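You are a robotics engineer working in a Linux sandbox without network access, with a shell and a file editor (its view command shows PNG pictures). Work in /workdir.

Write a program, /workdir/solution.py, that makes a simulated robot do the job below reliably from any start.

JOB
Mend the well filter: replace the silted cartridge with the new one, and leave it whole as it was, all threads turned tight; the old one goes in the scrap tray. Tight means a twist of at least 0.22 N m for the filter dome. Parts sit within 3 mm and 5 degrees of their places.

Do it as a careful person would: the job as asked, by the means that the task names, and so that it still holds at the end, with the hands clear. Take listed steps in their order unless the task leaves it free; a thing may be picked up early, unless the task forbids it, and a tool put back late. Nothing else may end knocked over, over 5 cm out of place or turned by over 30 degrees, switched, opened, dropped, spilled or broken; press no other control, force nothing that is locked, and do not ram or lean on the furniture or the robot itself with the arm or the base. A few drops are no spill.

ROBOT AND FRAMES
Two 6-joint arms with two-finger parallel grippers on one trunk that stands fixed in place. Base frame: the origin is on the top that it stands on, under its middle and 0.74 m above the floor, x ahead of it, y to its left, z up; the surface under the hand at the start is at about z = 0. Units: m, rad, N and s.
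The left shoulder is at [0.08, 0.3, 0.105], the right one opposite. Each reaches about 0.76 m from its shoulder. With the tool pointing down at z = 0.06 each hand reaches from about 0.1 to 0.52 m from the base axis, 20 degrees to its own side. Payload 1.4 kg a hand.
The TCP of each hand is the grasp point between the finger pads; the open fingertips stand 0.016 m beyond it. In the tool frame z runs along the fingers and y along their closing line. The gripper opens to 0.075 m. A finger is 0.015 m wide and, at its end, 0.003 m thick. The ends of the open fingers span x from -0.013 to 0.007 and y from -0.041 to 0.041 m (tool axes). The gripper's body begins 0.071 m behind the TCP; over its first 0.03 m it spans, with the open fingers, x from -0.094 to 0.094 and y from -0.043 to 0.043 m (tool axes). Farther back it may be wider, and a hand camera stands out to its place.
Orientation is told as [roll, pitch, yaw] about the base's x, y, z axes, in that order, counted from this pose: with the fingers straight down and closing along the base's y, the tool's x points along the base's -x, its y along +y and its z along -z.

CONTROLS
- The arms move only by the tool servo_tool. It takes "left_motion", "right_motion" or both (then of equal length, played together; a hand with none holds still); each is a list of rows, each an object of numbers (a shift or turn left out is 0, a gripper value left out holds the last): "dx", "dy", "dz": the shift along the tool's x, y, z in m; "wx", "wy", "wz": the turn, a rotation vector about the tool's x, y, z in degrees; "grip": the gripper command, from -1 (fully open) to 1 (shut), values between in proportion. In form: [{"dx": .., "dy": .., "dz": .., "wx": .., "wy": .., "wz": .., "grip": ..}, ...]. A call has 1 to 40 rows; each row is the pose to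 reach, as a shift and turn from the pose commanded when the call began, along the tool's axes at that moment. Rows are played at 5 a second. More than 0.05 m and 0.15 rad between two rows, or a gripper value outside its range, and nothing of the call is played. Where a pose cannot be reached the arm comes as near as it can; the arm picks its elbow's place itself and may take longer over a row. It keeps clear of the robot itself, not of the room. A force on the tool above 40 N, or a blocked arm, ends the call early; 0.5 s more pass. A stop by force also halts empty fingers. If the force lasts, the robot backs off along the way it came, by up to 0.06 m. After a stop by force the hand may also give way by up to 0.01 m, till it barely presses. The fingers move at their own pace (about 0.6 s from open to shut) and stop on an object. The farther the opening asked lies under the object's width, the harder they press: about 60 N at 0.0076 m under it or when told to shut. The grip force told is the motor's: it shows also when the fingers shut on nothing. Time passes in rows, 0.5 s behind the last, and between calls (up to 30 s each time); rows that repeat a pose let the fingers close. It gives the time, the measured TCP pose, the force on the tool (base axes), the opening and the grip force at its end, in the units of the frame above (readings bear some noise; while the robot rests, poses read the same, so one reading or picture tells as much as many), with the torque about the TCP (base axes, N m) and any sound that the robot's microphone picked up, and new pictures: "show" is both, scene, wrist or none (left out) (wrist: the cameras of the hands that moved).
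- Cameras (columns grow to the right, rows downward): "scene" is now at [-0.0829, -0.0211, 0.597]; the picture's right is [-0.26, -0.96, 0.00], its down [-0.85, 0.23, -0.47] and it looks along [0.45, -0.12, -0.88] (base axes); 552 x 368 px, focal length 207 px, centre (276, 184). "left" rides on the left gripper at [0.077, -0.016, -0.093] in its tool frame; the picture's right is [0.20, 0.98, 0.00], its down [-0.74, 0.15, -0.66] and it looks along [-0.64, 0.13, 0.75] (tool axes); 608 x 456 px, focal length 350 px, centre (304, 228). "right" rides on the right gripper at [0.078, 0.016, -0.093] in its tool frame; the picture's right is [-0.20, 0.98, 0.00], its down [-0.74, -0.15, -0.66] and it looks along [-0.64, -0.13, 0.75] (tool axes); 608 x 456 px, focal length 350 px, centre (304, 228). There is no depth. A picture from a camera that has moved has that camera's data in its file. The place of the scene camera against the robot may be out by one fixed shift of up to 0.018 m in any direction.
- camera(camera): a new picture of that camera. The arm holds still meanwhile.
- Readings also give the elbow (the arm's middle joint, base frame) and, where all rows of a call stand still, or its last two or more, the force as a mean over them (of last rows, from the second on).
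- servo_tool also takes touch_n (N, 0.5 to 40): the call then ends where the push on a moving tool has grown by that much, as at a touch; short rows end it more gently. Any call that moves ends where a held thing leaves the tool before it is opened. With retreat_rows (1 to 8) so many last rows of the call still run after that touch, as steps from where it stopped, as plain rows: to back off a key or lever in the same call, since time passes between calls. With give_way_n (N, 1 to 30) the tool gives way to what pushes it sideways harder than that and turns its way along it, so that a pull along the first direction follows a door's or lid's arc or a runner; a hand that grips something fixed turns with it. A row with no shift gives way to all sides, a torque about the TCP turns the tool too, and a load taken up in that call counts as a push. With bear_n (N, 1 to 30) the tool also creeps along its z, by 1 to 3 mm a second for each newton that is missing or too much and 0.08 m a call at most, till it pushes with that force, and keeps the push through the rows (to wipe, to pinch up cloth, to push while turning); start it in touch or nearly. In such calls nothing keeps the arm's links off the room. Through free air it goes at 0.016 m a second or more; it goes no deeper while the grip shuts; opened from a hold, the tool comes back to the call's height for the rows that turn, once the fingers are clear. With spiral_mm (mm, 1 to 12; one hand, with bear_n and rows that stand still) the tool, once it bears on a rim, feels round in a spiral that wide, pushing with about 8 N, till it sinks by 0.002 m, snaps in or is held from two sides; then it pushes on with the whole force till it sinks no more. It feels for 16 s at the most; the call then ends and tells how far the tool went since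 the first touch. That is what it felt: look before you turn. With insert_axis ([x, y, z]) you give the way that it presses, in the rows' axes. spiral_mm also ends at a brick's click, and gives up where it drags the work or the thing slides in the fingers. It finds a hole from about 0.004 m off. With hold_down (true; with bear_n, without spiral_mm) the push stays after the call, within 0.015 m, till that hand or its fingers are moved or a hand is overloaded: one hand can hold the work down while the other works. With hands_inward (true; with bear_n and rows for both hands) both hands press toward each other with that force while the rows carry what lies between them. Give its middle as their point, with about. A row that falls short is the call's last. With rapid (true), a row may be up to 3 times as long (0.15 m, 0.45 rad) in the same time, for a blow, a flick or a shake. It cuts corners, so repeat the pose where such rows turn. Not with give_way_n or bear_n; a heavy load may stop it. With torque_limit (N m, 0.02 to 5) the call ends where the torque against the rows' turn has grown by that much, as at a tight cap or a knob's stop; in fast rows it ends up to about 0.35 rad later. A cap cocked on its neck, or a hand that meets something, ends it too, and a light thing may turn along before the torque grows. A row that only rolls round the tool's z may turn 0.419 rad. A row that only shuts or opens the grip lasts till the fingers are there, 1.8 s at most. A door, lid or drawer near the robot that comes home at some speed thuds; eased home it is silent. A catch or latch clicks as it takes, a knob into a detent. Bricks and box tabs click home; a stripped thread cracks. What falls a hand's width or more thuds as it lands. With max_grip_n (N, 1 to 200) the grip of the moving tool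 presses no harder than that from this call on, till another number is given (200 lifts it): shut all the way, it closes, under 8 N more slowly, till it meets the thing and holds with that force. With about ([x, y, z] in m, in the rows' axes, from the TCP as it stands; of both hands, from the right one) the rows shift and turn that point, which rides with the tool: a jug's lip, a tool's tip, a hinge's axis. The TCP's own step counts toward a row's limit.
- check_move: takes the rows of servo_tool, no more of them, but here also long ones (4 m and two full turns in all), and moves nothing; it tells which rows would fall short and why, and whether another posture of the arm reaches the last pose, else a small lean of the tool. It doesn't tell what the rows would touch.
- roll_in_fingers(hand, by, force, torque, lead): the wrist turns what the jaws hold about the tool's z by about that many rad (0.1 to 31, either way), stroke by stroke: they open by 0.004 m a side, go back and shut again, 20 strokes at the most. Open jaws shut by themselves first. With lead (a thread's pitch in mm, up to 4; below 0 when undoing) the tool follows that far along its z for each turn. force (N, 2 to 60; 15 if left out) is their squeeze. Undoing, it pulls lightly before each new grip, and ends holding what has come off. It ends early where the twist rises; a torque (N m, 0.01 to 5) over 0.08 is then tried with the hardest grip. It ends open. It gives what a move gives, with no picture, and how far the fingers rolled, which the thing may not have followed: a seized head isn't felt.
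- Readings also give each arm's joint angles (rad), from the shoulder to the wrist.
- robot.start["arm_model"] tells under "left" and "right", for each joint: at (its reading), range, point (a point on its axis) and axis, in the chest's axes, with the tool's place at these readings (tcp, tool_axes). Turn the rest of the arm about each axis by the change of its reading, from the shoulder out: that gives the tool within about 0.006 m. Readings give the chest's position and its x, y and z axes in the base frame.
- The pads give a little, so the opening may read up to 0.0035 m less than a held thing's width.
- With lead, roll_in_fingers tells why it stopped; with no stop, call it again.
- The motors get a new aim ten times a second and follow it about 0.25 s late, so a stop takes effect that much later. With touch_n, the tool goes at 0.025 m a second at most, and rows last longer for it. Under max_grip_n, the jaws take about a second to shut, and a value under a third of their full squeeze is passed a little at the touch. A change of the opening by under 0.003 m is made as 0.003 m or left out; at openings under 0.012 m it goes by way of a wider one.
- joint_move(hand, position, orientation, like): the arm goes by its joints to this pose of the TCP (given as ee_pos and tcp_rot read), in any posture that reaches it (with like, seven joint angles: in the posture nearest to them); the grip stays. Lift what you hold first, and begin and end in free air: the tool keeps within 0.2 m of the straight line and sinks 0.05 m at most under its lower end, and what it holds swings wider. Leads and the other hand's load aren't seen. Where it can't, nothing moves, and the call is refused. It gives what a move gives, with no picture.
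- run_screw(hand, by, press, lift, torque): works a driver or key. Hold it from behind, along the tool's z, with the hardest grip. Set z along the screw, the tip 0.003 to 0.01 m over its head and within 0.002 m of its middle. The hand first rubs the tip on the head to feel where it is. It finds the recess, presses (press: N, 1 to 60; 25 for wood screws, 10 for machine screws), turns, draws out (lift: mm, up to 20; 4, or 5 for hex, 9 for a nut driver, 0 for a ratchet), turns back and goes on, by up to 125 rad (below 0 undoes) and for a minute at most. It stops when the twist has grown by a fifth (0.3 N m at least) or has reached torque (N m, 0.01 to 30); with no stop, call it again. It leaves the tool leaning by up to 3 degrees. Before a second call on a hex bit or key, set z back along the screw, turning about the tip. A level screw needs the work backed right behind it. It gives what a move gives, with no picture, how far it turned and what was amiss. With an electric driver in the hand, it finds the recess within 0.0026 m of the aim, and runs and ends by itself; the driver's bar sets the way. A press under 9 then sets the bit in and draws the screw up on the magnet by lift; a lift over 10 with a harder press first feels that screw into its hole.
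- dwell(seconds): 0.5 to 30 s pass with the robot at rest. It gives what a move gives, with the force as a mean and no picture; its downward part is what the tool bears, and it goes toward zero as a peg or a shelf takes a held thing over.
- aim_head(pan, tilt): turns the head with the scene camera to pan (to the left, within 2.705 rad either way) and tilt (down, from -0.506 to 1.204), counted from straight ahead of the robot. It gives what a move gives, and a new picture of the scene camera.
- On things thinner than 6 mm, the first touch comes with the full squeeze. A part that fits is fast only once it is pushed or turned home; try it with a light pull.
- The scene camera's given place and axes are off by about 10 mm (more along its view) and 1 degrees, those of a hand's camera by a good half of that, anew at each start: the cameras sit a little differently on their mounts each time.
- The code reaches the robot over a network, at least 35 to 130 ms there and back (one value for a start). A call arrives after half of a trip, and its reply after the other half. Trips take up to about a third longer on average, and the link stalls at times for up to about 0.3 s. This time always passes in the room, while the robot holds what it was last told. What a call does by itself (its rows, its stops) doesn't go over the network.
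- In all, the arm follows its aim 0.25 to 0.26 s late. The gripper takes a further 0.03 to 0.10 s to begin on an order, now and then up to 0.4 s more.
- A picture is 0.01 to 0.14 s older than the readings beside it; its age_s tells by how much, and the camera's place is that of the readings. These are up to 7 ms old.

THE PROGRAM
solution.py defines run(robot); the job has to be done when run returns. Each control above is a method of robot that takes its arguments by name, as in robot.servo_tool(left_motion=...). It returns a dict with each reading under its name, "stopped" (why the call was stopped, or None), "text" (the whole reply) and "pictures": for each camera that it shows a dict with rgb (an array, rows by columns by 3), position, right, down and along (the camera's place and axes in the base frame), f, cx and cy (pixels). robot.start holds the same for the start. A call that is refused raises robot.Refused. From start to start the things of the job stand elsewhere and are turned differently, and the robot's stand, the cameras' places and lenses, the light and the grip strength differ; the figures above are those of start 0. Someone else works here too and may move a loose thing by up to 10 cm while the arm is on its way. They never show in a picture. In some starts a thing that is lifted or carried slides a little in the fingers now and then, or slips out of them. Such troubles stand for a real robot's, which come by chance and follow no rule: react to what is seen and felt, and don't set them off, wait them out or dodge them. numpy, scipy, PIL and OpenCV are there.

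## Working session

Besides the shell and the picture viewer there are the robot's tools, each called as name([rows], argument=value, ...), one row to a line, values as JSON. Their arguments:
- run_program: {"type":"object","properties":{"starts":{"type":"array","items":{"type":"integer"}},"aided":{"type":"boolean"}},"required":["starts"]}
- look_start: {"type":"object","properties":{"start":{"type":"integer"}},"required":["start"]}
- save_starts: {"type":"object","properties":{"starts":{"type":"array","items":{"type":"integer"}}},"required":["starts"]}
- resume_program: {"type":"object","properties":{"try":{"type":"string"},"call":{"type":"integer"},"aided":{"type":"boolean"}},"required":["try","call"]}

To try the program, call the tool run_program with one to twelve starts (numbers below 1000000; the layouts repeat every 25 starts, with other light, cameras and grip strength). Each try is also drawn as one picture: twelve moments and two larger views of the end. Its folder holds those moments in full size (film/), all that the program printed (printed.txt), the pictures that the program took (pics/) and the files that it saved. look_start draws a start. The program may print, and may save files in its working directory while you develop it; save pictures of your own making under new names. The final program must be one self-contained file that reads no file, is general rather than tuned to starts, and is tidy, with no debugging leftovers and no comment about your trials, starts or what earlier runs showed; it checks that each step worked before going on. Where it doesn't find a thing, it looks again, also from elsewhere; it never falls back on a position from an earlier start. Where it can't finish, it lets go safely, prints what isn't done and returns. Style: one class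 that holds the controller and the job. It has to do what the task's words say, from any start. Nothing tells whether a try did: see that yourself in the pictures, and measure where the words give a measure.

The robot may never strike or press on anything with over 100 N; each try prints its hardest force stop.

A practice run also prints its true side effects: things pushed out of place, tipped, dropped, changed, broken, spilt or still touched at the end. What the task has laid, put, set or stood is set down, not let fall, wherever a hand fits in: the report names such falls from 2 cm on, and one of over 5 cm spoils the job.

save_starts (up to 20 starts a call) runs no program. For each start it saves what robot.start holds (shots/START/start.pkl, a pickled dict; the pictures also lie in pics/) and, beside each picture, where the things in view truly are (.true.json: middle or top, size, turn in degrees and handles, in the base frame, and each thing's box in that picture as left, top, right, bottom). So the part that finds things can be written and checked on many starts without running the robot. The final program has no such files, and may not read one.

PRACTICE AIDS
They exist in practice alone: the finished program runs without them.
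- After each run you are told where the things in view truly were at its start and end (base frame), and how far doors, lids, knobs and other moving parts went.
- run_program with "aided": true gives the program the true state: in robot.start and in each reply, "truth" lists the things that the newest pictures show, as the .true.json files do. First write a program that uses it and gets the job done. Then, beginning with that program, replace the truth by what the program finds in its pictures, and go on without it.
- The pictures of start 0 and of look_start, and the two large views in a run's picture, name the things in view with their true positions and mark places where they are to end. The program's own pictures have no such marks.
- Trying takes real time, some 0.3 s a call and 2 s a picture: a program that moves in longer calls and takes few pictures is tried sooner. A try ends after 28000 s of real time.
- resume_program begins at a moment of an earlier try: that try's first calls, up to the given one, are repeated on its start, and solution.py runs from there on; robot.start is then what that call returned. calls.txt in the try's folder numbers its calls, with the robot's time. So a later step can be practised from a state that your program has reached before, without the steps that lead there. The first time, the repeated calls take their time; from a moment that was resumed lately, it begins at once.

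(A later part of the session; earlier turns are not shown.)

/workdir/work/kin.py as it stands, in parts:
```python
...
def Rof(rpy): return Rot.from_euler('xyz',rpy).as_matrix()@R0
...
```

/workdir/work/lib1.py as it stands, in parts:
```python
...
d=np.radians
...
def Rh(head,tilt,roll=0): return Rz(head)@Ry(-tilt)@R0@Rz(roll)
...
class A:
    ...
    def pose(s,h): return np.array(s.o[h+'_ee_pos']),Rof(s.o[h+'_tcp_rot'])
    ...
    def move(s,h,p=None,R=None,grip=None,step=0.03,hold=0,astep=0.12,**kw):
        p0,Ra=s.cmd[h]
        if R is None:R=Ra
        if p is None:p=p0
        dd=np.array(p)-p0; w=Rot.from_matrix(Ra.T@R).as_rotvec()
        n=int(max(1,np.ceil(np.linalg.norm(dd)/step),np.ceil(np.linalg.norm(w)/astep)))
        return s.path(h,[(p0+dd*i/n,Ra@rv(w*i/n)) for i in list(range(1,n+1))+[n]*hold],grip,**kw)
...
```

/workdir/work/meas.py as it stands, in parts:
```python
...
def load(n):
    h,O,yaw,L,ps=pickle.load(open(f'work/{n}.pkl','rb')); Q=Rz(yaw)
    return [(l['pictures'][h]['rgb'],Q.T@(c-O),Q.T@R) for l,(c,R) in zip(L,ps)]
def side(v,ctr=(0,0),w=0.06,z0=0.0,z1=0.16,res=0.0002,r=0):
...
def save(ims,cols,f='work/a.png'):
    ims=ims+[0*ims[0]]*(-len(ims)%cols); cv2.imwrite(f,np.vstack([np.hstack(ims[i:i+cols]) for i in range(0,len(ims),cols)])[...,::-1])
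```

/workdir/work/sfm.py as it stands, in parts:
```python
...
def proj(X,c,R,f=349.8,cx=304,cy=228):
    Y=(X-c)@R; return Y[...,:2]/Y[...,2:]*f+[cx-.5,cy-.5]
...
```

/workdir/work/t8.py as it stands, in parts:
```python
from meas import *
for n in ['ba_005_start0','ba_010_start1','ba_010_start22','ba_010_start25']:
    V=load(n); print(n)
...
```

resume_program(try="008_start0", call=74, aided=true)

```text
start 0: the program ran to its end; ended at 258 s after 65 calls; force stops 0; side effects: wf dome is still touched; picture: runs/011_start0/film.png
truly, at the start (base frame, m): new cartridge middle [0.073, -0.091, 0.035], turned -170.0 degrees; wire screen middle [0.25, 0.1, 0.071], turned -90.0 degrees; filter dome middle [0.25, 0.1, 0.102], turned -90.0 degrees; scrap top [0.27, -0.29, 0.004], turned -90.0 degrees; scrap tray middle [0.27, -0.29, 0.018], turned -90.0 degrees; leaflet middle [0.568, 0.021, 0.133], turned -106.0 degrees; seal grease box middle [0.665, -0.64, 0.028], turned -75.0 degrees
truly, at the end (base frame, m): new cartridge middle [0.073, -0.091, 0.035], turned -170.0 degrees; wire screen middle [0.25, 0.1, 0.071], turned -90.0 degrees; sealing bung middle [0.25, 0.1, 0.106], turned -90.0 degrees; filter dome middle [0.25, 0.1, 0.102], turned -47.0 degrees; scrap top [0.27, -0.29, 0.004], turned -90.0 degrees; scrap tray middle [0.27, -0.29, 0.018], turned -90.0 degrees; leaflet middle [0.568, 0.021, 0.133], turned -106.0 degrees; seal grease box middle [0.665, -0.64, 0.028], turned -75.0 degrees
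 154] [   0    2 -126] [3.1, -0.4, 9.1] 0.06 [([0.25, 0.1, 0.104], -126.0, 0)]
40 [254 104 154] [   0    2 -127] [-2.0, 3.2, -2.1] -0.09 [([0.25, 0.1, 0.104], -127.0, 0)]
41 [253  97 149] [  0   0 -44] [2.9, -2.1, 2.2] -0.06 [([0.25, 0.1, 0.104], -127.0, 0)]
42 [250  99 149] [ 0  0 50] [3.5, -2.9, 1.9] -0.02 [([0.25, 0.1, 0.105], -98.0, 0)]
43 [253  99 153] [-1  0 54] [3.6, -3.7, 2.0] -0.05 [([0.25, 0.1, 0.105], -98.0, 0)]
44 [251 101 154] [ 0  0 55] [5.1, -3.6, 5.2] -0.05 [([0.25, 0.1, 0.104], -126.0, 0)]
45 [250 102 154] [  1   0 -37] [0.2, 2.6, 9.8] 0.11 [([0.25, 0.1, 0.104], 143.0, 0)]
46 [253 103 154] [   0    1 -126] [3.6, 0.3, 12.2] 0.11 [([0.25, 0.1, 0.103], 54.0, 0)]
47 [253 105 154] [   0    2 -127] [-1.4, 2.4, -0.7] 0.05 [([0.25, 0.1, 0.103], 53.0, 0)]
48 [254  98 148] [  0   0 -44] [-4.6, 5.2, -2.0] -0.07 [([0.25, 0.1, 0.103], 53.0, 0)]
49 [250 100 147] [ 0  0 50] [3.2, -3.8, 3.0] -0.02 [([0.25, 0.1, 0.103], 67.0, 0)]
50 [252  98 152] [-1  0 54] [-0.9, -1.0, -4.0] -0.05 [([0.25, 0.1, 0.103], 67.0, 0)]
51 [250  99 153] [ 0  0 55] [5.1, -4.7, 2.5] -0.12 [([0.25, 0.1, 0.103], 54.0, 0)]
52 [249 105 153] [  1   0 -35] [1.0, -0.7, 3.0] -0.33 [([0.25, 0.1, 0.102], -36.0, 0)] stopped in row 14 (left hand): the torque grew by the amount asked; the commanded pose is now the measured one
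53 [248 104 153] [  1   0 -36] [3.1, 3.0, 3.4] 0.36 [([0.25, 0.1, 0.102], -36.0, 0)]
54 [248 104 153] [  1   1 -40] [3.6, 3.4, 4.0] 0.42 [([0.25, 0.1, 0.102], -39.0, 0)]
55 [248 105 153] [  1   1 -43] [0.1, 5.1, 0.4] 0.5 [([0.25, 0.1, 0.102], -43.0, 0)]
56 [249 105 154] [  1   1 -47] [0.2, 3.2, 0.8] 0.5 [([0.25, 0.1, 0.102], -47.0, 0)]
57 [248 105 154] [  1   1 -48] [4.4, 3.5, 3.1] 1.04 [([0.25, 0.1, 0.102], -47.0, 0)]
58 [248 104 154] [  2   1 -50] [8.5, 0.4, 7.1] 1.61 [([0.25, 0.1, 0.102], -47.0, 0)]
59 [248 104 154] [  3   0 -52] [3.5, 8.5, -0.2] 1.78 [([0.25, 0.1, 0.102], -47.0, 0)]
60 [248 105 154] [  3   0 -55] [5.7, 3.0, 4.3] 1.99 [([0.25, 0.1, 0.102], -47.0, 0)]
61 [248 105 154] [  3   1 -58] [8.7, 1.4, 5.5] 2.21 [([0.25, 0.1, 0.102], -47.0, 0)]
62 [248 105 154] [  3   0 -61] [1.6, 9.9, -0.8] 2.26 [([0.25, 0.1, 0.102], -47.0, 0)]
63 [248 105 154] [  3   0 -64] [4.1, 6.3, 0.6] 2.42 [([0.25, 0.1, 0.102], -47.0, 0)]
64 [249 105 154] [  3   0 -67] [8.9, 2.5, 7.5] 2.57 [([0.25, 0.1, 0.102], -47.0, 0)]
65 [249 105 154] [  4   0 -71] [9.4, 2.8, 7.6] 2.72 [([0.25, 0.1, 0.102], -47.0, 0)]
66 [249 106 154] [  4   0 -73] [8.3, 2.8, 3.8] 2.91 [([0.25, 0.1, 0.102], -47.0, 0)]
```

```bash
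cd /workdir; head -40 runs/011_start0/printed.txt | cut -c1-200
```

```text
2 [252 106 229] [  0 -19 -45] [2.9, -4.8, 4.5] 0.09 [([0.249, 0.102, 0.179], -46.0, 1)]
3 [253 106 209] [  0 -19 -45] [2.6, -5.1, 2.5] 0.08 [([0.25, 0.103, 0.159], -46.0, 1)]
4 [252 106 190] [  0 -19 -46] [2.3, -3.9, 3.7] 0.03 [([0.25, 0.102, 0.14], -46.0, 1)]
5 [253 105 174] [  0 -19 -45] [2.9, -3.7, 3.1] 0.05 [([0.25, 0.102, 0.125], -46.0, 1)]
6 [253 104 160] [  0 -20 -45] [-6.2, 4.7, -3.4] -0.01 [([0.25, 0.1, 0.111], -47.0, 0)] stopped in row 8 (left hand): the force on the tool changed by as much as was asked; the commanded pose now li
7 [253 104 160] [  0 -20 -65] [-2.8, 1.8, 8.5] 0.13 [([0.25, 0.1, 0.111], -65.0, 0)]
8 [252 104 159] [ -1 -20 -84] [-2.9, 2.4, 9.0] 0.12 [([0.25, 0.1, 0.111], -84.0, 0)]
9 [252 104 159] [  -1  -20 -104] [1.8, 0.5, 11.8] 0.12 [([0.25, 0.1, 0.11], -104.0, 0)]
10 [253 104 159] [   0  -20 -124] [0.5, 0.0, 15.6] 0.08 [([0.25, 0.1, 0.11], -124.0, 0)]
11 [253 104 160] [   0  -20 -124] [0.1, 0.3, 0.6] 0.01 [([0.25, 0.1, 0.11], -124.0, 0)]
12 [250  93 157] [   0   -2 -129] [-3.4, 4.4, -4.7] -0.02 [([0.25, 0.1, 0.11], -124.0, 0)]
13 [254  97 156] [  1  -1 -44] [5.2, -4.9, 4.2] -0.07 [([0.25, 0.1, 0.11], -120.0, 0)]
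14 [251 100 155] [ 0  0 50] [3.5, -3.2, 3.7] -0.03 [([0.25, 0.1, 0.11], -105.0, 0)]
15 [253  98 159] [ 0  0 54] [3.2, -3.2, 1.0] -0.04 [([0.25, 0.1, 0.11], -105.0, 0)]
16 [251 100 159] [ 0  0 55] [-4.7, 3.9, -0.2] -0.01 [([0.25, 0.1, 0.11], -126.0, 0)]
17 [249 103 159] [  1   1 -37] [-5.1, 6.7, 4.5] 0.1 [([0.25, 0.1, 0.11], 143.0, 0)]
18 [254 104 159] [   0    2 -126] [4.2, -0.1, 12.4] 0.1 [([0.25, 0.1, 0.109], 54.0, 0)]
19 [255 105 160] [   0    2 -127] [-2.1, 3.4, -3.5] -0.04 [([0.25, 0.1, 0.109], 53.0, 0)]
20 [253  98 155] [  1   0 -44] [1.7, -1.3, 1.0] -0.07 [([0.25, 0.1, 0.109], 53.0, 0)]
21 [251  99 153] [ 0 -1 51] [4.1, -2.7, 3.5] -0.03 [([0.25, 0.1, 0.109], 73.0, 0)]
22 [252  99 158] [-1  0 54] [4.1, -3.7, 2.4] -0.04 [([0.25, 0.1, 0.109], 73.0, 0)]
23 [250 100 158] [ 0  0 54] [-0.1, 0.8, -0.6] -0.06 [([0.25, 0.1, 0.109], 54.0, 0)]
24 [249 103 158] [  1   0 -37] [5.6, -2.8, 15.8] 0.13 [([0.25, 0.1, 0.108], -37.0, 0)]
25 [254 104 158] [   0    2 -126] [4.7, 1.6, 12.5] 0.12 [([0.25, 0.1, 0.107], -126.0, 0)]
26 [255 105 159] [   0    2 -127] [-1.7, 4.0, -2.5] 0.0 [([0.25, 0.1, 0.107], -127.0, 0)]
27 [253  98 152] [  1   0 -44] [-0.8, 1.5, 0.7] -0.02 [([0.25, 0.1, 0.107], -126.0, 0)]
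28 [249 100 151] [ 0  0 50] [3.3, -3.5, 2.7] -0.04 [([0.25, 0.1, 0.107], -113.0, 0)]
29 [253  98 156] [-1  0 54] [0.0, 0.1, -3.0] -0.05 [([0.25, 0.1, 0.107], -113.0, 0)]
30 [250  99 158] [ 0  0 54] [1.3, -0.3, 1.6] -0.05 [([0.25, 0.1, 0.107], -126.0, 0)]
31 [249 103 158] [  1   1 -37] [-0.2, 6.7, 9.2] 0.13 [([0.25, 0.1, 0.106], 143.0, 0)]
32 [254 104 157] [   1    2 -126] [1.6, 0.1, 13.8] 0.09 [([0.25, 0.1, 0.106], 54.0, 0)]
33 [251  99 152] [   0    0 -128] [-0.4, -0.4, 2.6] 0.06 [([0.25, 0.1, 0.106], 64.0, 0)]
34 [254  98 151] [  1  -1 -44] [1.5, -1.8, 1.4] -0.08 [([0.25, 0.1, 0.106], 66.0, 0)]
35 [250  99 150] [ 0 -1 50] [2.7, -3.0, 2.8] -0.03 [([0.25, 0.1, 0.106], 91.0, 0)]
36 [252  99 154] [ 0  0 54] [0.0, 0.0, -2.6] -0.03 [([0.25, 0.1, 0.106], 91.0, 0)]
37 [251 100 154] [ 0  0 55] [-2.4, 2.3, 0.1] -0.05 [([0.25, 0.1, 0.106], 54.0, 0)]
38 [249 103 154] [  1   1 -37] [-0.4, 5.6, 4.7] 0.13 [([0.25, 0.1, 0.105], -37.0, 0)]
39 [254 104 154] [   0    2 -126] [3.1, -0.4, 9.1] 0.06 [([0.25, 0.1, 0.104], -126.0, 0)]
40 [254 104 154] [   0    2 -127] [-2.0, 3.2, -2.1] -0.09 [([0.25, 0.1, 0.104], -127.0, 0)]
41 [253  97 149] [  0   0 -44] [2.9, -2.1, 2.2] -0.06 [([0.25, 0.1, 0.104], -127.0, 0)]
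```

```bash
cd /workdir; cat > work/lib2.py <<'EOF'
def mk(robot,h,names):
    a=A(robot)
    def note(hh,tag):
        o=a.o; t=[t for n in names for t in o.get('truth',[]) if n in t['name']]
        print(robot._n,np.round(np.array(o[h+'_ee_pos'])*1e3).astype(int),np.round(np.degrees(o[h+'_tcp_rot'])).astype(int),np.round(o[h+'_ft_force']).astype(int),o[h+'_moment'][2],*[(np.round(np.array(x['centre'])*1e3).astype(int).tolist(),int(x['yaw']),x['tilt']) for x in t],'STOP' if o['stopped'] else '')
    a.note=note; a.loud=note; a.cmd[h]=a.pose(h)
    def T(n): return np.array([t for t in a.o['truth'] if n in t['name']][0]['centre'])
    def rel(p,R,**kw):
        pm,Rm=a.pose(h); pc,Rc=a.cmd[h]
        return a.move(h,pc+(p-pm),R@Rm.T@Rc,**kw)
    a.T=T; a.rel=rel
    return a
EOF
cat work/kin.py work/lib1.py work/lib2.py > solution.py; cat >> solution.py <<'EOF'
def run(robot):
    h='left'; a=mk(robot,h,['silted']); c=np.array([0.25,0.1,0]); R=Rh(d(-46),d(9.3))
    a.move(h,hold=0,show='wrist')
    for off in [[0.003,0],[0,0.005],[-0.007,0],[0.0,0.0]]:
        a.note=lambda *x:0
        def to(z,**kw): a.rel(a.pose(h)[0]+np.r_[c[:2]+off,z+0.035]-a.T('silted'),R,**kw)
        to(0.075,step=0.01); to(0.068); to(0.06); to(0.054);to(0.05)
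        a.note=a.loud; a.note(h,''); print('off',off)
        a.rel(a.pose(h)[0]-[0,0,0.03],R,step=0.003,touch_n=6)
        if a.T('silted')[2]>0.066:
            a.move(h,hold=2,bear_n=8,spiral_mm=8,insert_axis=[float(x) for x in a.pose(h)[1].T@[0,0,-1]]); print(a.o['text'].split('\n')[0][:300], a.o['stopped'],a.o['clock']); a.cmd[h]=a.pose(h)
        a.rel(a.pose(h)[0]+[0,0,0.025],R,step=0.005)
EOF
```

```text
(no output)
```

resume_program(try="009_start0", call=128, aided=true)

```text
start 0: the program ran to its end; ended at 274 s after 32 calls; force stops 0; side effects: wf silted is still touched; picture: runs/012_start0/film.png
truly, at the start (base frame, m): new cartridge middle [0.073, -0.091, 0.035], turned -170.0 degrees; wire screen middle [0.25, 0.1, 0.071], turned -90.0 degrees; filter dome middle [0.25, 0.1, 0.102], turned -90.0 degrees; scrap top [0.27, -0.29, 0.004], turned -90.0 degrees; scrap tray middle [0.27, -0.29, 0.018], turned -90.0 degrees; leaflet middle [0.568, 0.021, 0.133], turned -106.0 degrees; seal grease box middle [0.665, -0.64, 0.028], turned -75.0 degrees
truly, at the end (base frame, m): new cartridge middle [0.073, -0.091, 0.035], turned -170.0 degrees; wire screen middle [0.362, 0.157, 0.031], turned -71.0 degrees; sealing bung middle [0.19, 0.256, 0.017], turned -173.0 degrees; filter dome middle [0.326, 0.281, 0.049], turned -5.0 degrees; silted cartridge middle [0.255, 0.096, 0.091], turned -92.0 degrees; scrap top [0.27, -0.29, 0.004], turned -90.0 degrees; scrap tray middle [0.27, -0.29, 0.018], turned -90.0 degrees; leaflet middle [0.568, 0.021, 0.133], turned -106.0 degrees; seal grease box middle [0.665, -0.64, 0.028], turned -75.0 degrees
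2 [255  96 156] [  0 -10 -46] [-4  5 -4] 0.01 ([256, 89, 134], -91, 1) 
7 [251 106 106] [  0  -9 -46] [ 1 -1  2] 0.02 ([252, 99, 84], -91, 0) 
off [0.003, 0]
8 [249 106  84] [  0  -9 -46] [-3  3 -1] 0.0 ([251, 100, 63], -91, 0) STOP
9 [251 105 107] [  0  -9 -46] [ 0 -1 -4] 0.03 ([252, 98, 85], -91, 0) 
14 [249 111 108] [  0 -10 -46] [-2  3 -2] -0.07 ([251, 106, 87], -91, 1) 
off [0, 0.005]
15 [248 112 102] [  0  -9 -46] [3 0 3] -0.02 ([250, 106, 81], -91, 0) STOP
16 [246 104  85] [  2 -10 -47] [1 0 2] 0.0 ([249, 99, 64], -91, 2) STOP
clock: 236.1 stopped in row 3 (left hand): it sank and bears again, or is held from two sides; the commanded pose is now the measured one 236.1
17 [248 103 108] [  0 -10 -46] [-3  0 -4] 0.06 ([249, 97, 87], -91, 1) 
22 [246 101 104] [  0 -10 -46] [2 0 3] -0.01 ([247, 97, 84], -92, 12) 
off [-0.007, 0]
23 [247 101 103] [  0 -11 -46] [-4  6 -2] 0.01 ([247, 97, 83], -92, 12) STOP
24 [254 102  86] [ -1 -12 -46] [0 0 2] 0.01 ([254, 97, 67], -93, 10) STOP
clock: 261.8 stopped in row 3 (left hand): it sank and bears again, or is held from two sides; the commanded pose is now the measured one 261.8
25 [256 100 109] [  0 -10 -46] [-3  4 -4] -0.05 ([255, 97, 89], -93, 13) 
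30 [252 104 106] [  0 -10 -46] [ 2 -2  1] 0.06 ([252, 100, 86], -92, 13) 
off [0.0, 0.0]
31 [252 104 103] [  0 -10 -46] [-2  1  1] 0.03 ([251, 100, 83], -92, 13) STOP
32 [254 100  87] [  0 -11 -46] [-1  0  1] 0.0 ([254, 96, 67], -92, 12) STOP
clock: 272.8 stopped in row 3 (left hand): it sank and bears again, or is held from two sides; the commanded pose is now the measured one 272.8
33 [255  99 111] [  0 -10 -46] [-5  4 -4] 0.03 ([255, 95, 91], -92, 13)
```

```bash
cd /workdir; cat work/kin.py work/lib1.py work/lib2.py > solution.py; cat >> solution.py <<'EOF'
def run(robot):
    h='left'; a=mk(robot,h,['screen','bung','silted']); c=np.array([0.25,0.1,0]); R=Rh(d(-46),d(15))
    g=np.array([0.248,0.1045,0.089])
    a.rel(g+[0,0,0.06],R,show='wrist'); a.rel(g+[0,0,0.02],R);a.rel(g+[0,0,0.01],R); a.rel(g,R,step=0.005)
    a.move(h,grip=1,hold=4,max_grip_n=50); print(a.o['left_grip_width'])
    a.rel(a.pose(h)[0]+[0,0,0.03],R,step=0.005); a.rel(a.pose(h)[0]+[0,0,0.045],R,step=0.005,show='wrist')
    for off in [[0.001,0],[0,0.002],[-0.003,0],[0.003,-0.003],[0.0,0.0]]:
        a.note=lambda *x:0
        def to(z,**kw): a.rel(a.pose(h)[0]+np.r_[c[:2]+off,z+0.0305]-a.T('screen'),R,**kw)
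        to(0.111,step=0.01); to(0.106); to(0.102)
        a.note=a.loud; a.note(h,''); print('off',off)
        a.rel(a.pose(h)[0]-[0,0,0.066],R,step=0.003,touch_n=6)
        a.rel(a.pose(h)[0]+[0,0,0.004],R,step=0.005)
        z=a.pose(h)[0][2]
        a.rel(np.r_[a.pose(h)[0][:2],0.165],R,step=0.005)
EOF
```

```text
(no output)
```

resume_program(try="008_start0", call=88, aided=true)

```text
start 0: the program ran to its end; ended at 211 s after 37 calls; force stops 0; side effects: wf screen is still touched; picture: runs/013_start0/film.png
truly, at the start (base frame, m): new cartridge middle [0.073, -0.091, 0.035], turned -170.0 degrees; wire screen middle [0.25, 0.1, 0.071], turned -90.0 degrees; filter dome middle [0.25, 0.1, 0.102], turned -90.0 degrees; scrap top [0.27, -0.29, 0.004], turned -90.0 degrees; scrap tray middle [0.27, -0.29, 0.018], turned -90.0 degrees; leaflet middle [0.568, 0.021, 0.133], turned -106.0 degrees; seal grease box middle [0.665, -0.64, 0.028], turned -75.0 degrees
truly, at the end (base frame, m): new cartridge middle [0.073, -0.091, 0.035], turned -170.0 degrees; wire screen middle [0.254, 0.096, 0.147], turned -90.0 degrees; sealing bung middle [0.254, 0.096, 0.183], turned -90.0 degrees; filter dome middle [0.326, 0.281, 0.049], turned -5.0 degrees; silted cartridge middle [0.25, 0.099, 0.063], turned -90.0 degrees; scrap top [0.27, -0.29, 0.004], turned -90.0 degrees; scrap tray middle [0.27, -0.29, 0.018], turned -90.0 degrees; leaflet middle [0.568, 0.021, 0.133], turned -106.0 degrees; seal grease box middle [0.665, -0.64, 0.028], turned -75.0 degrees
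, 99, 132], -90, 1) ([250, 100, 168], -90, 1) ([250, 99, 63], -90, 0) 
off [0.001, 0]
12 [249 105  88] [  0 -15 -46] [-2  2  0] -0.02 ([250, 100, 71], -90, 0) ([250, 100, 106], -90, 0) ([250, 99, 63], -90, 0) STOP
13 [250 104  91] [  0 -15 -46] [-2  3 -4] 0.0 ([251, 99, 73], -90, 0) ([251, 99, 109], -90, 0) ([250, 99, 63], -90, 0) 
14 [252 103 165] [  0 -15 -46] [-4  5 -4] -0.05 ([252, 97, 147], -90, 0) ([252, 97, 183], -90, 0) ([250, 99, 63], -90, 0) 
17 [251 107 152] [  0 -15 -46] [ 2 -3  2] 0.0 ([252, 101, 134], -90, 0) ([252, 101, 170], -90, 0) ([250, 99, 63], -90, 0) 
off [0, 0.002]
18 [250 107  88] [  0 -15 -46] [ 1 -1  5] 0.06 ([251, 102, 71], -90, 1) ([250, 101, 106], -90, 1) ([250, 101, 63], -89, 0) 
19 [252 106  90] [  0 -16 -46] [-4  4 -3] 0.0 ([252, 101, 72], -90, 1) ([251, 100, 108], -90, 1) ([251, 100, 63], -89, 0) 
20 [253 103 166] [  0 -16 -46] [-4  4 -4] 0.02 ([254, 97, 148], -90, 1) ([253, 97, 184], -90, 1) ([251, 100, 63], -90, 0) 
23 [247 105 150] [  0 -15 -46] [ 2 -1  2] -0.09 ([247, 99, 133], -90, 0) ([246, 99, 168], -90, 0) ([251, 100, 63], -90, 0) 
off [-0.003, 0]
24 [247 106  88] [  0 -16 -45] [-4  4  0] 0.05 ([248, 100, 71], -89, 1) ([249, 100, 106], -89, 1) ([249, 100, 63], -89, 0) STOP
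25 [250 104  91] [  0 -16 -45] [-3  3 -4] 0.04 ([250, 99, 73], -89, 1) ([250, 100, 109], -89, 1) ([250, 100, 63], -89, 0) 
26 [250 102 166] [  0 -15 -46] [-3  4 -6] 0.03 ([250, 97, 148], -90, 1) ([251, 97, 184], -90, 1) ([250, 99, 63], -90, 0) 
29 [254 103 150] [  0 -15 -46] [ 3 -5  2] 0.04 ([254, 97, 132], -90, 1) ([254, 98, 168], -90, 1) ([250, 99, 63], -90, 0) 
off [0.003, -0.003]
30 [254 103 146] [  0 -16 -46] [-4  4 -4] 0.01 ([254, 97, 129], -90, 0) ([254, 98, 164], -90, 0) ([250, 99, 63], -90, 0) STOP
31 [255 102 150] [  0 -15 -46] [-4  3 -4] 0.01 ([255, 96, 132], -90, 0) ([255, 97, 168], -90, 0) ([250, 99, 63], -90, 0) 
32 [255 102 165] [  0 -15 -46] [-4  3 -5] 0.03 ([255, 96, 148], -90, 1) ([255, 97, 183], -90, 1) ([250, 99, 63], -90, 0) 
35 [249 104 150] [  0 -15 -46] [ 5 -3  3] -0.09 ([250, 98, 132], -90, 0) ([250, 99, 168], -90, 0) ([250, 99, 63], -90, 0) 
off [0.0, 0.0]
36 [247 106  88] [  0 -15 -46] [-3  4 -1] -0.02 ([248, 101, 71], -90, 0) ([249, 100, 106], -90, 0) ([249, 100, 63], -90, 0) STOP
37 [251 104  91] [  0 -16 -46] [-4  4 -4] -0.02 ([251, 99, 74], -90, 0) ([251, 99, 109], -90, 0) ([250, 99, 63], -90, 0) 
38 [254 101 165] [  0 -15 -46] [-4  4 -5] 0.0 ([254, 95, 147], -90, 0) ([254, 96, 183], -90, 0) ([250, 99, 63], -90, 0)
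```

```bash
cd /workdir; cat > work/t9.py <<'EOF'
from meas import *
ims=[]
for n in ['010_start25','010_start1']:
    L=pickle.load(open(f'runs/{n}/log.pkl','rb')); L=[l for l in L if l['pictures']]
    for l in L[-3:]:
        h=list(l['pictures'])[0]; p=l['pictures'][h]; im=(255*(p['rgb']/255.)**0.55).astype(np.uint8).copy()
        for x in range(0,608,50): cv2.line(im,(x,450),(x,455),(255,0,0)); cv2.putText(im,str(x),(x,445),0,0.3,(255,0,0))
        for y in range(0,456,50): cv2.line(im,(0,y),(5,y),(255,0,0)); cv2.putText(im,str(y),(6,y),0,0.3,(255,0,0))
        ims.append(im); c,R=cam(p); Rt=Rof(l[h+'_tcp_rot']); print(n,h,l[h+'_grip_width'],(Rt.T@(c-l[h+'_ee_pos'])).round(4),(Rt.T@R).T.round(3).tolist())
save(ims,3)
EOF
python work/t9.py 2>&1 | tail; cat work/t6.py | head -60
```

```text
010_start25 left 0.0751 [ 0.0774 -0.0162 -0.0938] [[0.204, 0.979, 0.001], [-0.737, 0.154, -0.658], [-0.644, 0.133, 0.753]]
010_start25 left 0.038 [ 0.0771 -0.0162 -0.0938] [[0.205, 0.979, -0.001], [-0.737, 0.153, -0.658], [-0.644, 0.135, 0.753]]
010_start25 left 0.0 [ 0.0772 -0.0161 -0.0942] [[0.203, 0.979, 0.0], [-0.738, 0.153, -0.657], [-0.643, 0.133, 0.754]]
010_start1 right 0.075 [ 0.0779  0.0155 -0.094 ] [[-0.203, 0.979, 0.001], [-0.738, -0.152, -0.657], [-0.644, -0.134, 0.753]]
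010_start1 right 0.0379 [ 0.0783  0.0153 -0.0941] [[-0.202, 0.979, 0.001], [-0.739, -0.152, -0.657], [-0.643, -0.133, 0.754]]
010_start1 right 0.0 [ 0.0784  0.0153 -0.094 ] [[-0.202, 0.979, -0.001], [-0.738, -0.152, -0.657], [-0.644, -0.132, 0.754]]
from fit0 import *
import glob
for s in [0,1,2,4]:
    st=pickle.load(open(f'shots/{s}/start.pkl','rb'))
    for h in ['left','right']:
        c,R=cam(st['pictures'][h]); p=np.array(st[h+'_ee_pos']); Rt=Rof(st[h+'_tcp_rot'])
        print(s,h,(Rt.T@(c-p)).round(4),(Rt.T@R).T.round(3).tolist())
for f in sorted(glob.glob('work/ba_0*.pkl')):
    h,O,yaw,L,ps=pickle.load(open(f,'rb')); s=int(f.split('start')[1][:-4])
    st=pickle.load(open(f'shots/{s%25}/start.pkl','rb')); k=Kin(st,h)
    D=[]
    for l in L:
        q=np.array(l[h+'_joint angles'])[J]; c,R=cam(l['pictures'][h]); D.append((q,c,R,k.fk(q,True)))
    def model(x,dd,mode):
        q,c,R,(p,Rt,P,A)=dd
        w=A.T@x[:6]; t=np.cross(A,c-P).T@x[:6]
        return c+t+Rt@x[6:9]+x[12:15]*mode+np.cross(x[15:18]*mode,c-O),rv(w+Rt@x[9:12]+x[15:18]*mode)@R
    for mode in (0,1):
        def res(x):
            r=[]
            for dd,(c,R) in zip(D,ps):
                cm,Rm=model(x,dd,mode); w=Rot.from_matrix(R@Rm.T).as_rotvec()
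                r+=[(c-cm+np.cross(w,O+[0,0,0.03]-c))/0.0005,w/0.003]
            return np.r_[np.ravel(r),x/np.r_[[0.04]*6,[0.005]*3,[0.01]*3,[0.01]*3,[0.02]*3]]
        ff=least_squares(res,np.zeros(18)); r=ff.fun[:-18].reshape(-1,6); x=ff.x
        print(s,h,'rms mm',(r[:,:3].std(0)*0.5).round(2),'deg',np.degrees(r[:,3:].std(0)*0.003).round(2),'dq',np.degrees(x[:6]).round(1),'mount',(x[6:9]*1e3).round(1),np.degrees(x[9:12]).round(1),*((('base',(x[12:15]*1e3).round(1),np.degrees(x[15:]).round(1))) if mode else ()))
```

View /workdir/work/a.png

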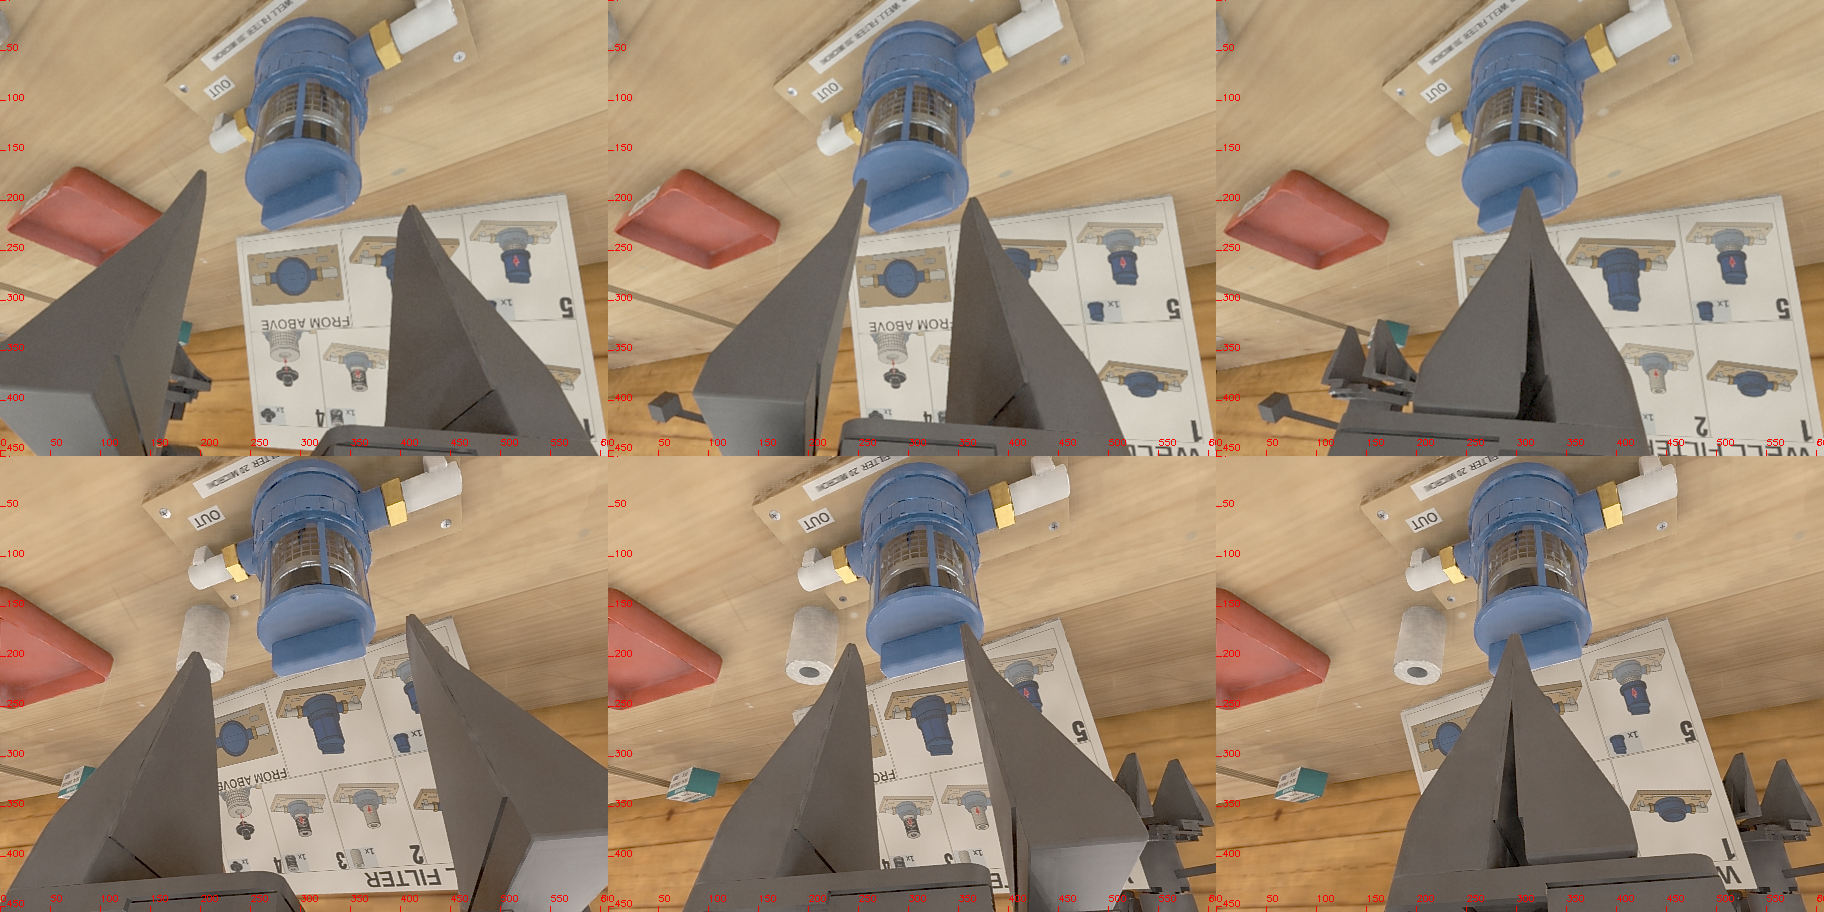

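```bash
cd /workdir; cat > work/t9.py <<'EOF'
from meas import *
import glob
PH=np.radians(np.arange(28,75,0.25)); TT=np.arange(-1.0,1.0,0.001)
def rect_(p,l,h):
    c,R=cam(p); Rt=Rof(l[h+'_tcp_rot']); c=Rt.T@(c-l[h+'_ee_pos']); R=Rt.T@R
    D=np.stack([-np.sin(PH)[:,None]+0*TT,0*PH[:,None]+TT,np.cos(PH)[:,None]+0*TT],-1)
    uv=proj(c+D,c,R).astype(np.float32)
    return cv2.remap(p['rgb'],uv[...,0],uv[...,1],cv2.INTER_LINEAR),c
def spans(im):
    f=cv2.GaussianBlur(im.astype(np.float32),(0,0),1); ch=(f[...,2]-f[...,0])/(f.sum(-1)+20)
    m=(f.max(-1)<85)&(ch<0.04)&(ch>-0.15)&(f.min(-1)>2)
    m=cv2.morphologyEx(m.astype(np.uint8),cv2.MORPH_OPEN,np.ones((1,7)))
    return m
ims=[]
for n in ['010_start25','010_start1','010_start2','010_start4','010_start15','010_start22']:
    L=pickle.load(open(f'runs/{n}/log.pkl','rb')); L=[l for l in L if l['pictures']]
    h=list(L[-1]['pictures'])[0]
    # open state: brightest of all views
    mx=np.max([l['pictures'][h]['rgb'] for l in L[:-2]],0)
    a,c=rect_(dict(L[-3]['pictures'][h],rgb=mx),L[-3],h); b,_=rect_(L[-2]['pictures'][h],L[-2],h); e,_=rect_(L[-1]['pictures'][h],L[-1],h)
    if n in('010_start25','010_start1'): ims+=[cv2.resize((255*(x/255.)**0.6).astype(np.uint8),(2000,188*1)) for x in (a,b,e)]
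    ma,mb=spans(a),spans(b); out=[]
    for sg in(-1,1):
        row=[]
        for i in range(0,len(PH)):
            E=[]
            for m,w in((ma,L[-3][h+'_grip_width']),(mb,L[-2][h+'_grip_width'])):
                t0=(sg*(w/2+0.002)-c[1])/((0.0775-0.002-max(0,PH[i]-0.62)*0.03)/np.sin(PH[i])); j=np.searchsorted(TT,t0)
                js=np.flatnonzero(m[i,max(0,j-25):j+25])+max(0,j-25)
                if not len(js): break
                j=js[np.argmin(abs(js-j))]; lo=j; hi=j
                while lo>0 and m[i,lo-1]: lo-=1
                while hi<len(TT)-1 and m[i,hi+1]: hi+=1
                E.append((TT[lo],TT[hi],w))
            if len(E)==2:
                r=[]
                for k in ((0,1) if sg<0 else (1,0)):
                    rho=sg*(E[0][2]-E[1][2])/2/(E[0][k]-E[1][k]+1e-9)
                    r+=[c[0]-rho*np.sin(PH[i]),sg*(c[1]+rho*E[0][k])-E[0][2]/2,c[2]+rho*np.cos(PH[i])]
                row.append([np.degrees(PH[i])]+list(np.array(r)*1e3))
        row=np.array(row); print(n,h,sg)
        if n in('010_start25','010_start1','010_start22'):
            for r in row[[0,2,4,8,16,24,32,44,60,76,92,108,124]]: print('  ',r.round(1))
save(ims,1)
EOF
python work/t9.py 2>&1 | tail -100
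```

```text
010_start25 left -1
   [34.2  5.4  1.  12.   9.2 -0.9  6.4]
   [34.8  6.   1.6  9.2  5.5 -1.3  9.9]
   [35.2  5.5  2.   7.9  4.6 -1.4  9.3]
   [36.2  7.1  2.2  2.1  1.8 -1.4  9.4]
   [38.2  6.5  3.5 -3.9 -3.5 -1.4  8.8]
   [ 40.2   6.5   4.5 -10.   -7.6  -1.2   6.6]
   [ 42.2   6.9   5.5 -16.2 -11.1  -1.2   3.6]
   [ 45.2   6.6   8.4 -23.6 -15.4  -1.4  -1.8]
   [ 49.2   6.4  12.3 -32.6 -20.9  -1.1  -9.1]
   [ 53.2   6.3  15.6 -40.7 -26.5  -1.  -16.2]
   [ 57.2   6.5  18.6 -48.2 -32.5  -0.6 -23.1]
   [ 61.3   6.1  21.5 -54.7 -39.6  -0.2 -29.6]
   [ 65.2   0.8  24.9 -58.5 -47.4   0.5 -36.3]
010_start25 left 1
   [34.2  7.3  3.5  9.1  1.7  4.6 17.3]
   [34.8  6.9  4.3  7.8  0.8  4.2 16.7]
   [35.2  7.4  4.2  5.2 -0.7  4.2 16.8]
   [36.2  6.2  5.9  3.3 -3.3  4.  16.2]
   [38.2  4.7  8.3 -1.6 -7.7  3.4 14.1]
   [ 40.2   3.9  10.2  -6.9 -10.1   2.9   9.5]
   [ 42.2   2.3  13.  -11.1 -12.3   2.5   5. ]
   [ 45.2  -2.   20.3 -15.1 -18.1   3.    0.8]
   [ 49.2   5.3  17.4 -31.7 -51.5  18.8  17.3]
   [ 53.2   5.2  21.1 -39.9 -30.3   3.8 -13.4]
   [ 57.2   5.5  24.1 -47.6 -47.4   9.8 -13.5]
   [ 61.3   4.8  26.4 -54.  -51.7   9.  -23. ]
   [  65.2    2.9   28.3  -59.4  964.  -464.8 -502.5]
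010_start1 right -1
   [33.5 12.3  2.8  5.1  6.8  1.7 13.4]
   [34.  12.2  3.2  3.3  5.9  1.5 12.8]
   [34.5 13.4  2.7 -0.3  4.4  1.6 12.9]
   [35.5 13.8  3.1 -4.1  1.5  1.7 13.1]
   [37.5 11.1  6.6 -7.  -2.8  1.7 11.1]
   [ 39.5  13.1   6.  -15.4  -3.5   0.1   4.7]
   [ 41.5  11.8   8.8 -19.3  -6.9   0.4   1.8]
   [ 44.5  10.9  12.9 -25.8 -14.3   2.1  -0.2]
   [ 48.5  11.7  15.8 -35.5 -19.3   2.   -8.1]
   [ 52.5  12.2  18.7 -43.6 -22.9   1.1 -16.7]
   [ 56.5  13.4  20.3 -51.4 -30.3   2.5 -22.4]
   [ 60.5  10.3  24.6 -55.8 -31.9   0.8 -31.9]
   [  64.5   -1.5   34.9  -56.2  675.9 -330.6 -379.3]
010_start1 right 1
   [32.8  8.7  3.2 13.6 10.1 -0.  11.4]
   [33.2  8.7  3.7 11.5  8.7 -0.1 11.5]
   [33.8  8.3  4.1 10.2  7.3 -0.1 11.6]
   [34.8  8.8  4.6  5.6  4.5 -0.1 11.8]
   [36.8  9.4  5.6 -2.3 -0.3 -0.  10.6]
   [ 38.8  10.8   6.1 -10.4  -3.9  -0.    7.8]
   [ 40.8  11.4   7.1 -16.8  -7.4   0.1   4.9]
   [ 43.8   6.2  12.8 -19.2 -13.7   0.6   1.7]
   [ 47.8   6.8  16.6 -29.4 -17.5   0.3  -7.4]
   [ 51.8  10.1  18.2 -40.6 -24.    0.7 -13.7]
   [ 55.8  10.1  21.3 -47.8 -30.1   1.2 -20.5]
   [ 59.8   8.5  25.  -53.6 -35.7   1.3 -27.8]
   [ 63.8  43.3  -0.4 -77.  -41.8   1.8 -35. ]
010_start2 right -1
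010_start2 right 1
010_start4 left -1
010_start4 left 1
010_start15 left -1
010_start15 left 1
010_start22 left -1
   [33.5 13.1  2.   3.7 10.1  0.1  8.2]
   [34.   9.7  2.9  6.9  4.4  1.2 14.7]
   [34.5 11.4  3.2  2.5  9.2 -0.5  5.7]
   [35.5 13.4  2.7 -3.8  6.6 -0.5  5.8]
   [ 37.5  13.4   4.  -10.    0.1   0.2   7.2]
   [ 39.5  13.1   5.2 -15.4  -1.7   0.    2.5]
   [ 41.5  13.5   6.1 -21.3  -4.5   0.   -1. ]
   [ 44.5  15.1   8.7 -30.1  -9.8   0.3  -4.8]
   [ 48.5  14.7  12.6 -38.  -15.1   0.5 -11.6]
   [ 52.5  13.6  16.2 -44.5 -24.    1.3 -15.7]
   [ 56.5  13.4  19.3 -51.1 -52.7   7.2  -7.4]
   [ 60.5  12.3  22.4 -56.6 -63.1   7.8 -14. ]
   [ 64.5 -17.   37.  -48.4 -79.3  10.2 -18.7]
010_start22 left 1
   [35.  13.8  0.7 -2.7  6.   1.5  8.4]
   [ 35.5  19.   -2.6 -11.6   4.7   1.5   8.5]
   [ 36.   20.7  -3.9 -15.5   3.8   1.3   7.8]
   [37.  13.3  3.1 -8.5 -0.1  2.   9.3]
   [ 39.   13.7   3.8 -14.9  -5.9   2.8   9.4]
   [ 41.   13.5   5.1 -20.   -5.9   1.3   2.3]
   [ 43.   10.3   9.9 -21.5  -8.    0.8  -1.9]
   [ 46.    9.8  13.2 -28.2 -12.7   0.4  -6.5]
   [  50.    15.5   11.   -41.6 -133.    65.8   83.1]
   [  54.    10.3   19.7  -44.7 -253.4  126.6  146.9]
   [  58.    13.4   19.1  -53.5 -665.7  331.8  370.9]
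   [ 6.2000e+01  1.1000e+00  3.2600e+01 -5.2900e+01  1.8825e+03 -9.4300e+02
 -1.0533e+03]
   [ 66.  -15.   47.3 -52.3   3.    4.4 -60.3]
```

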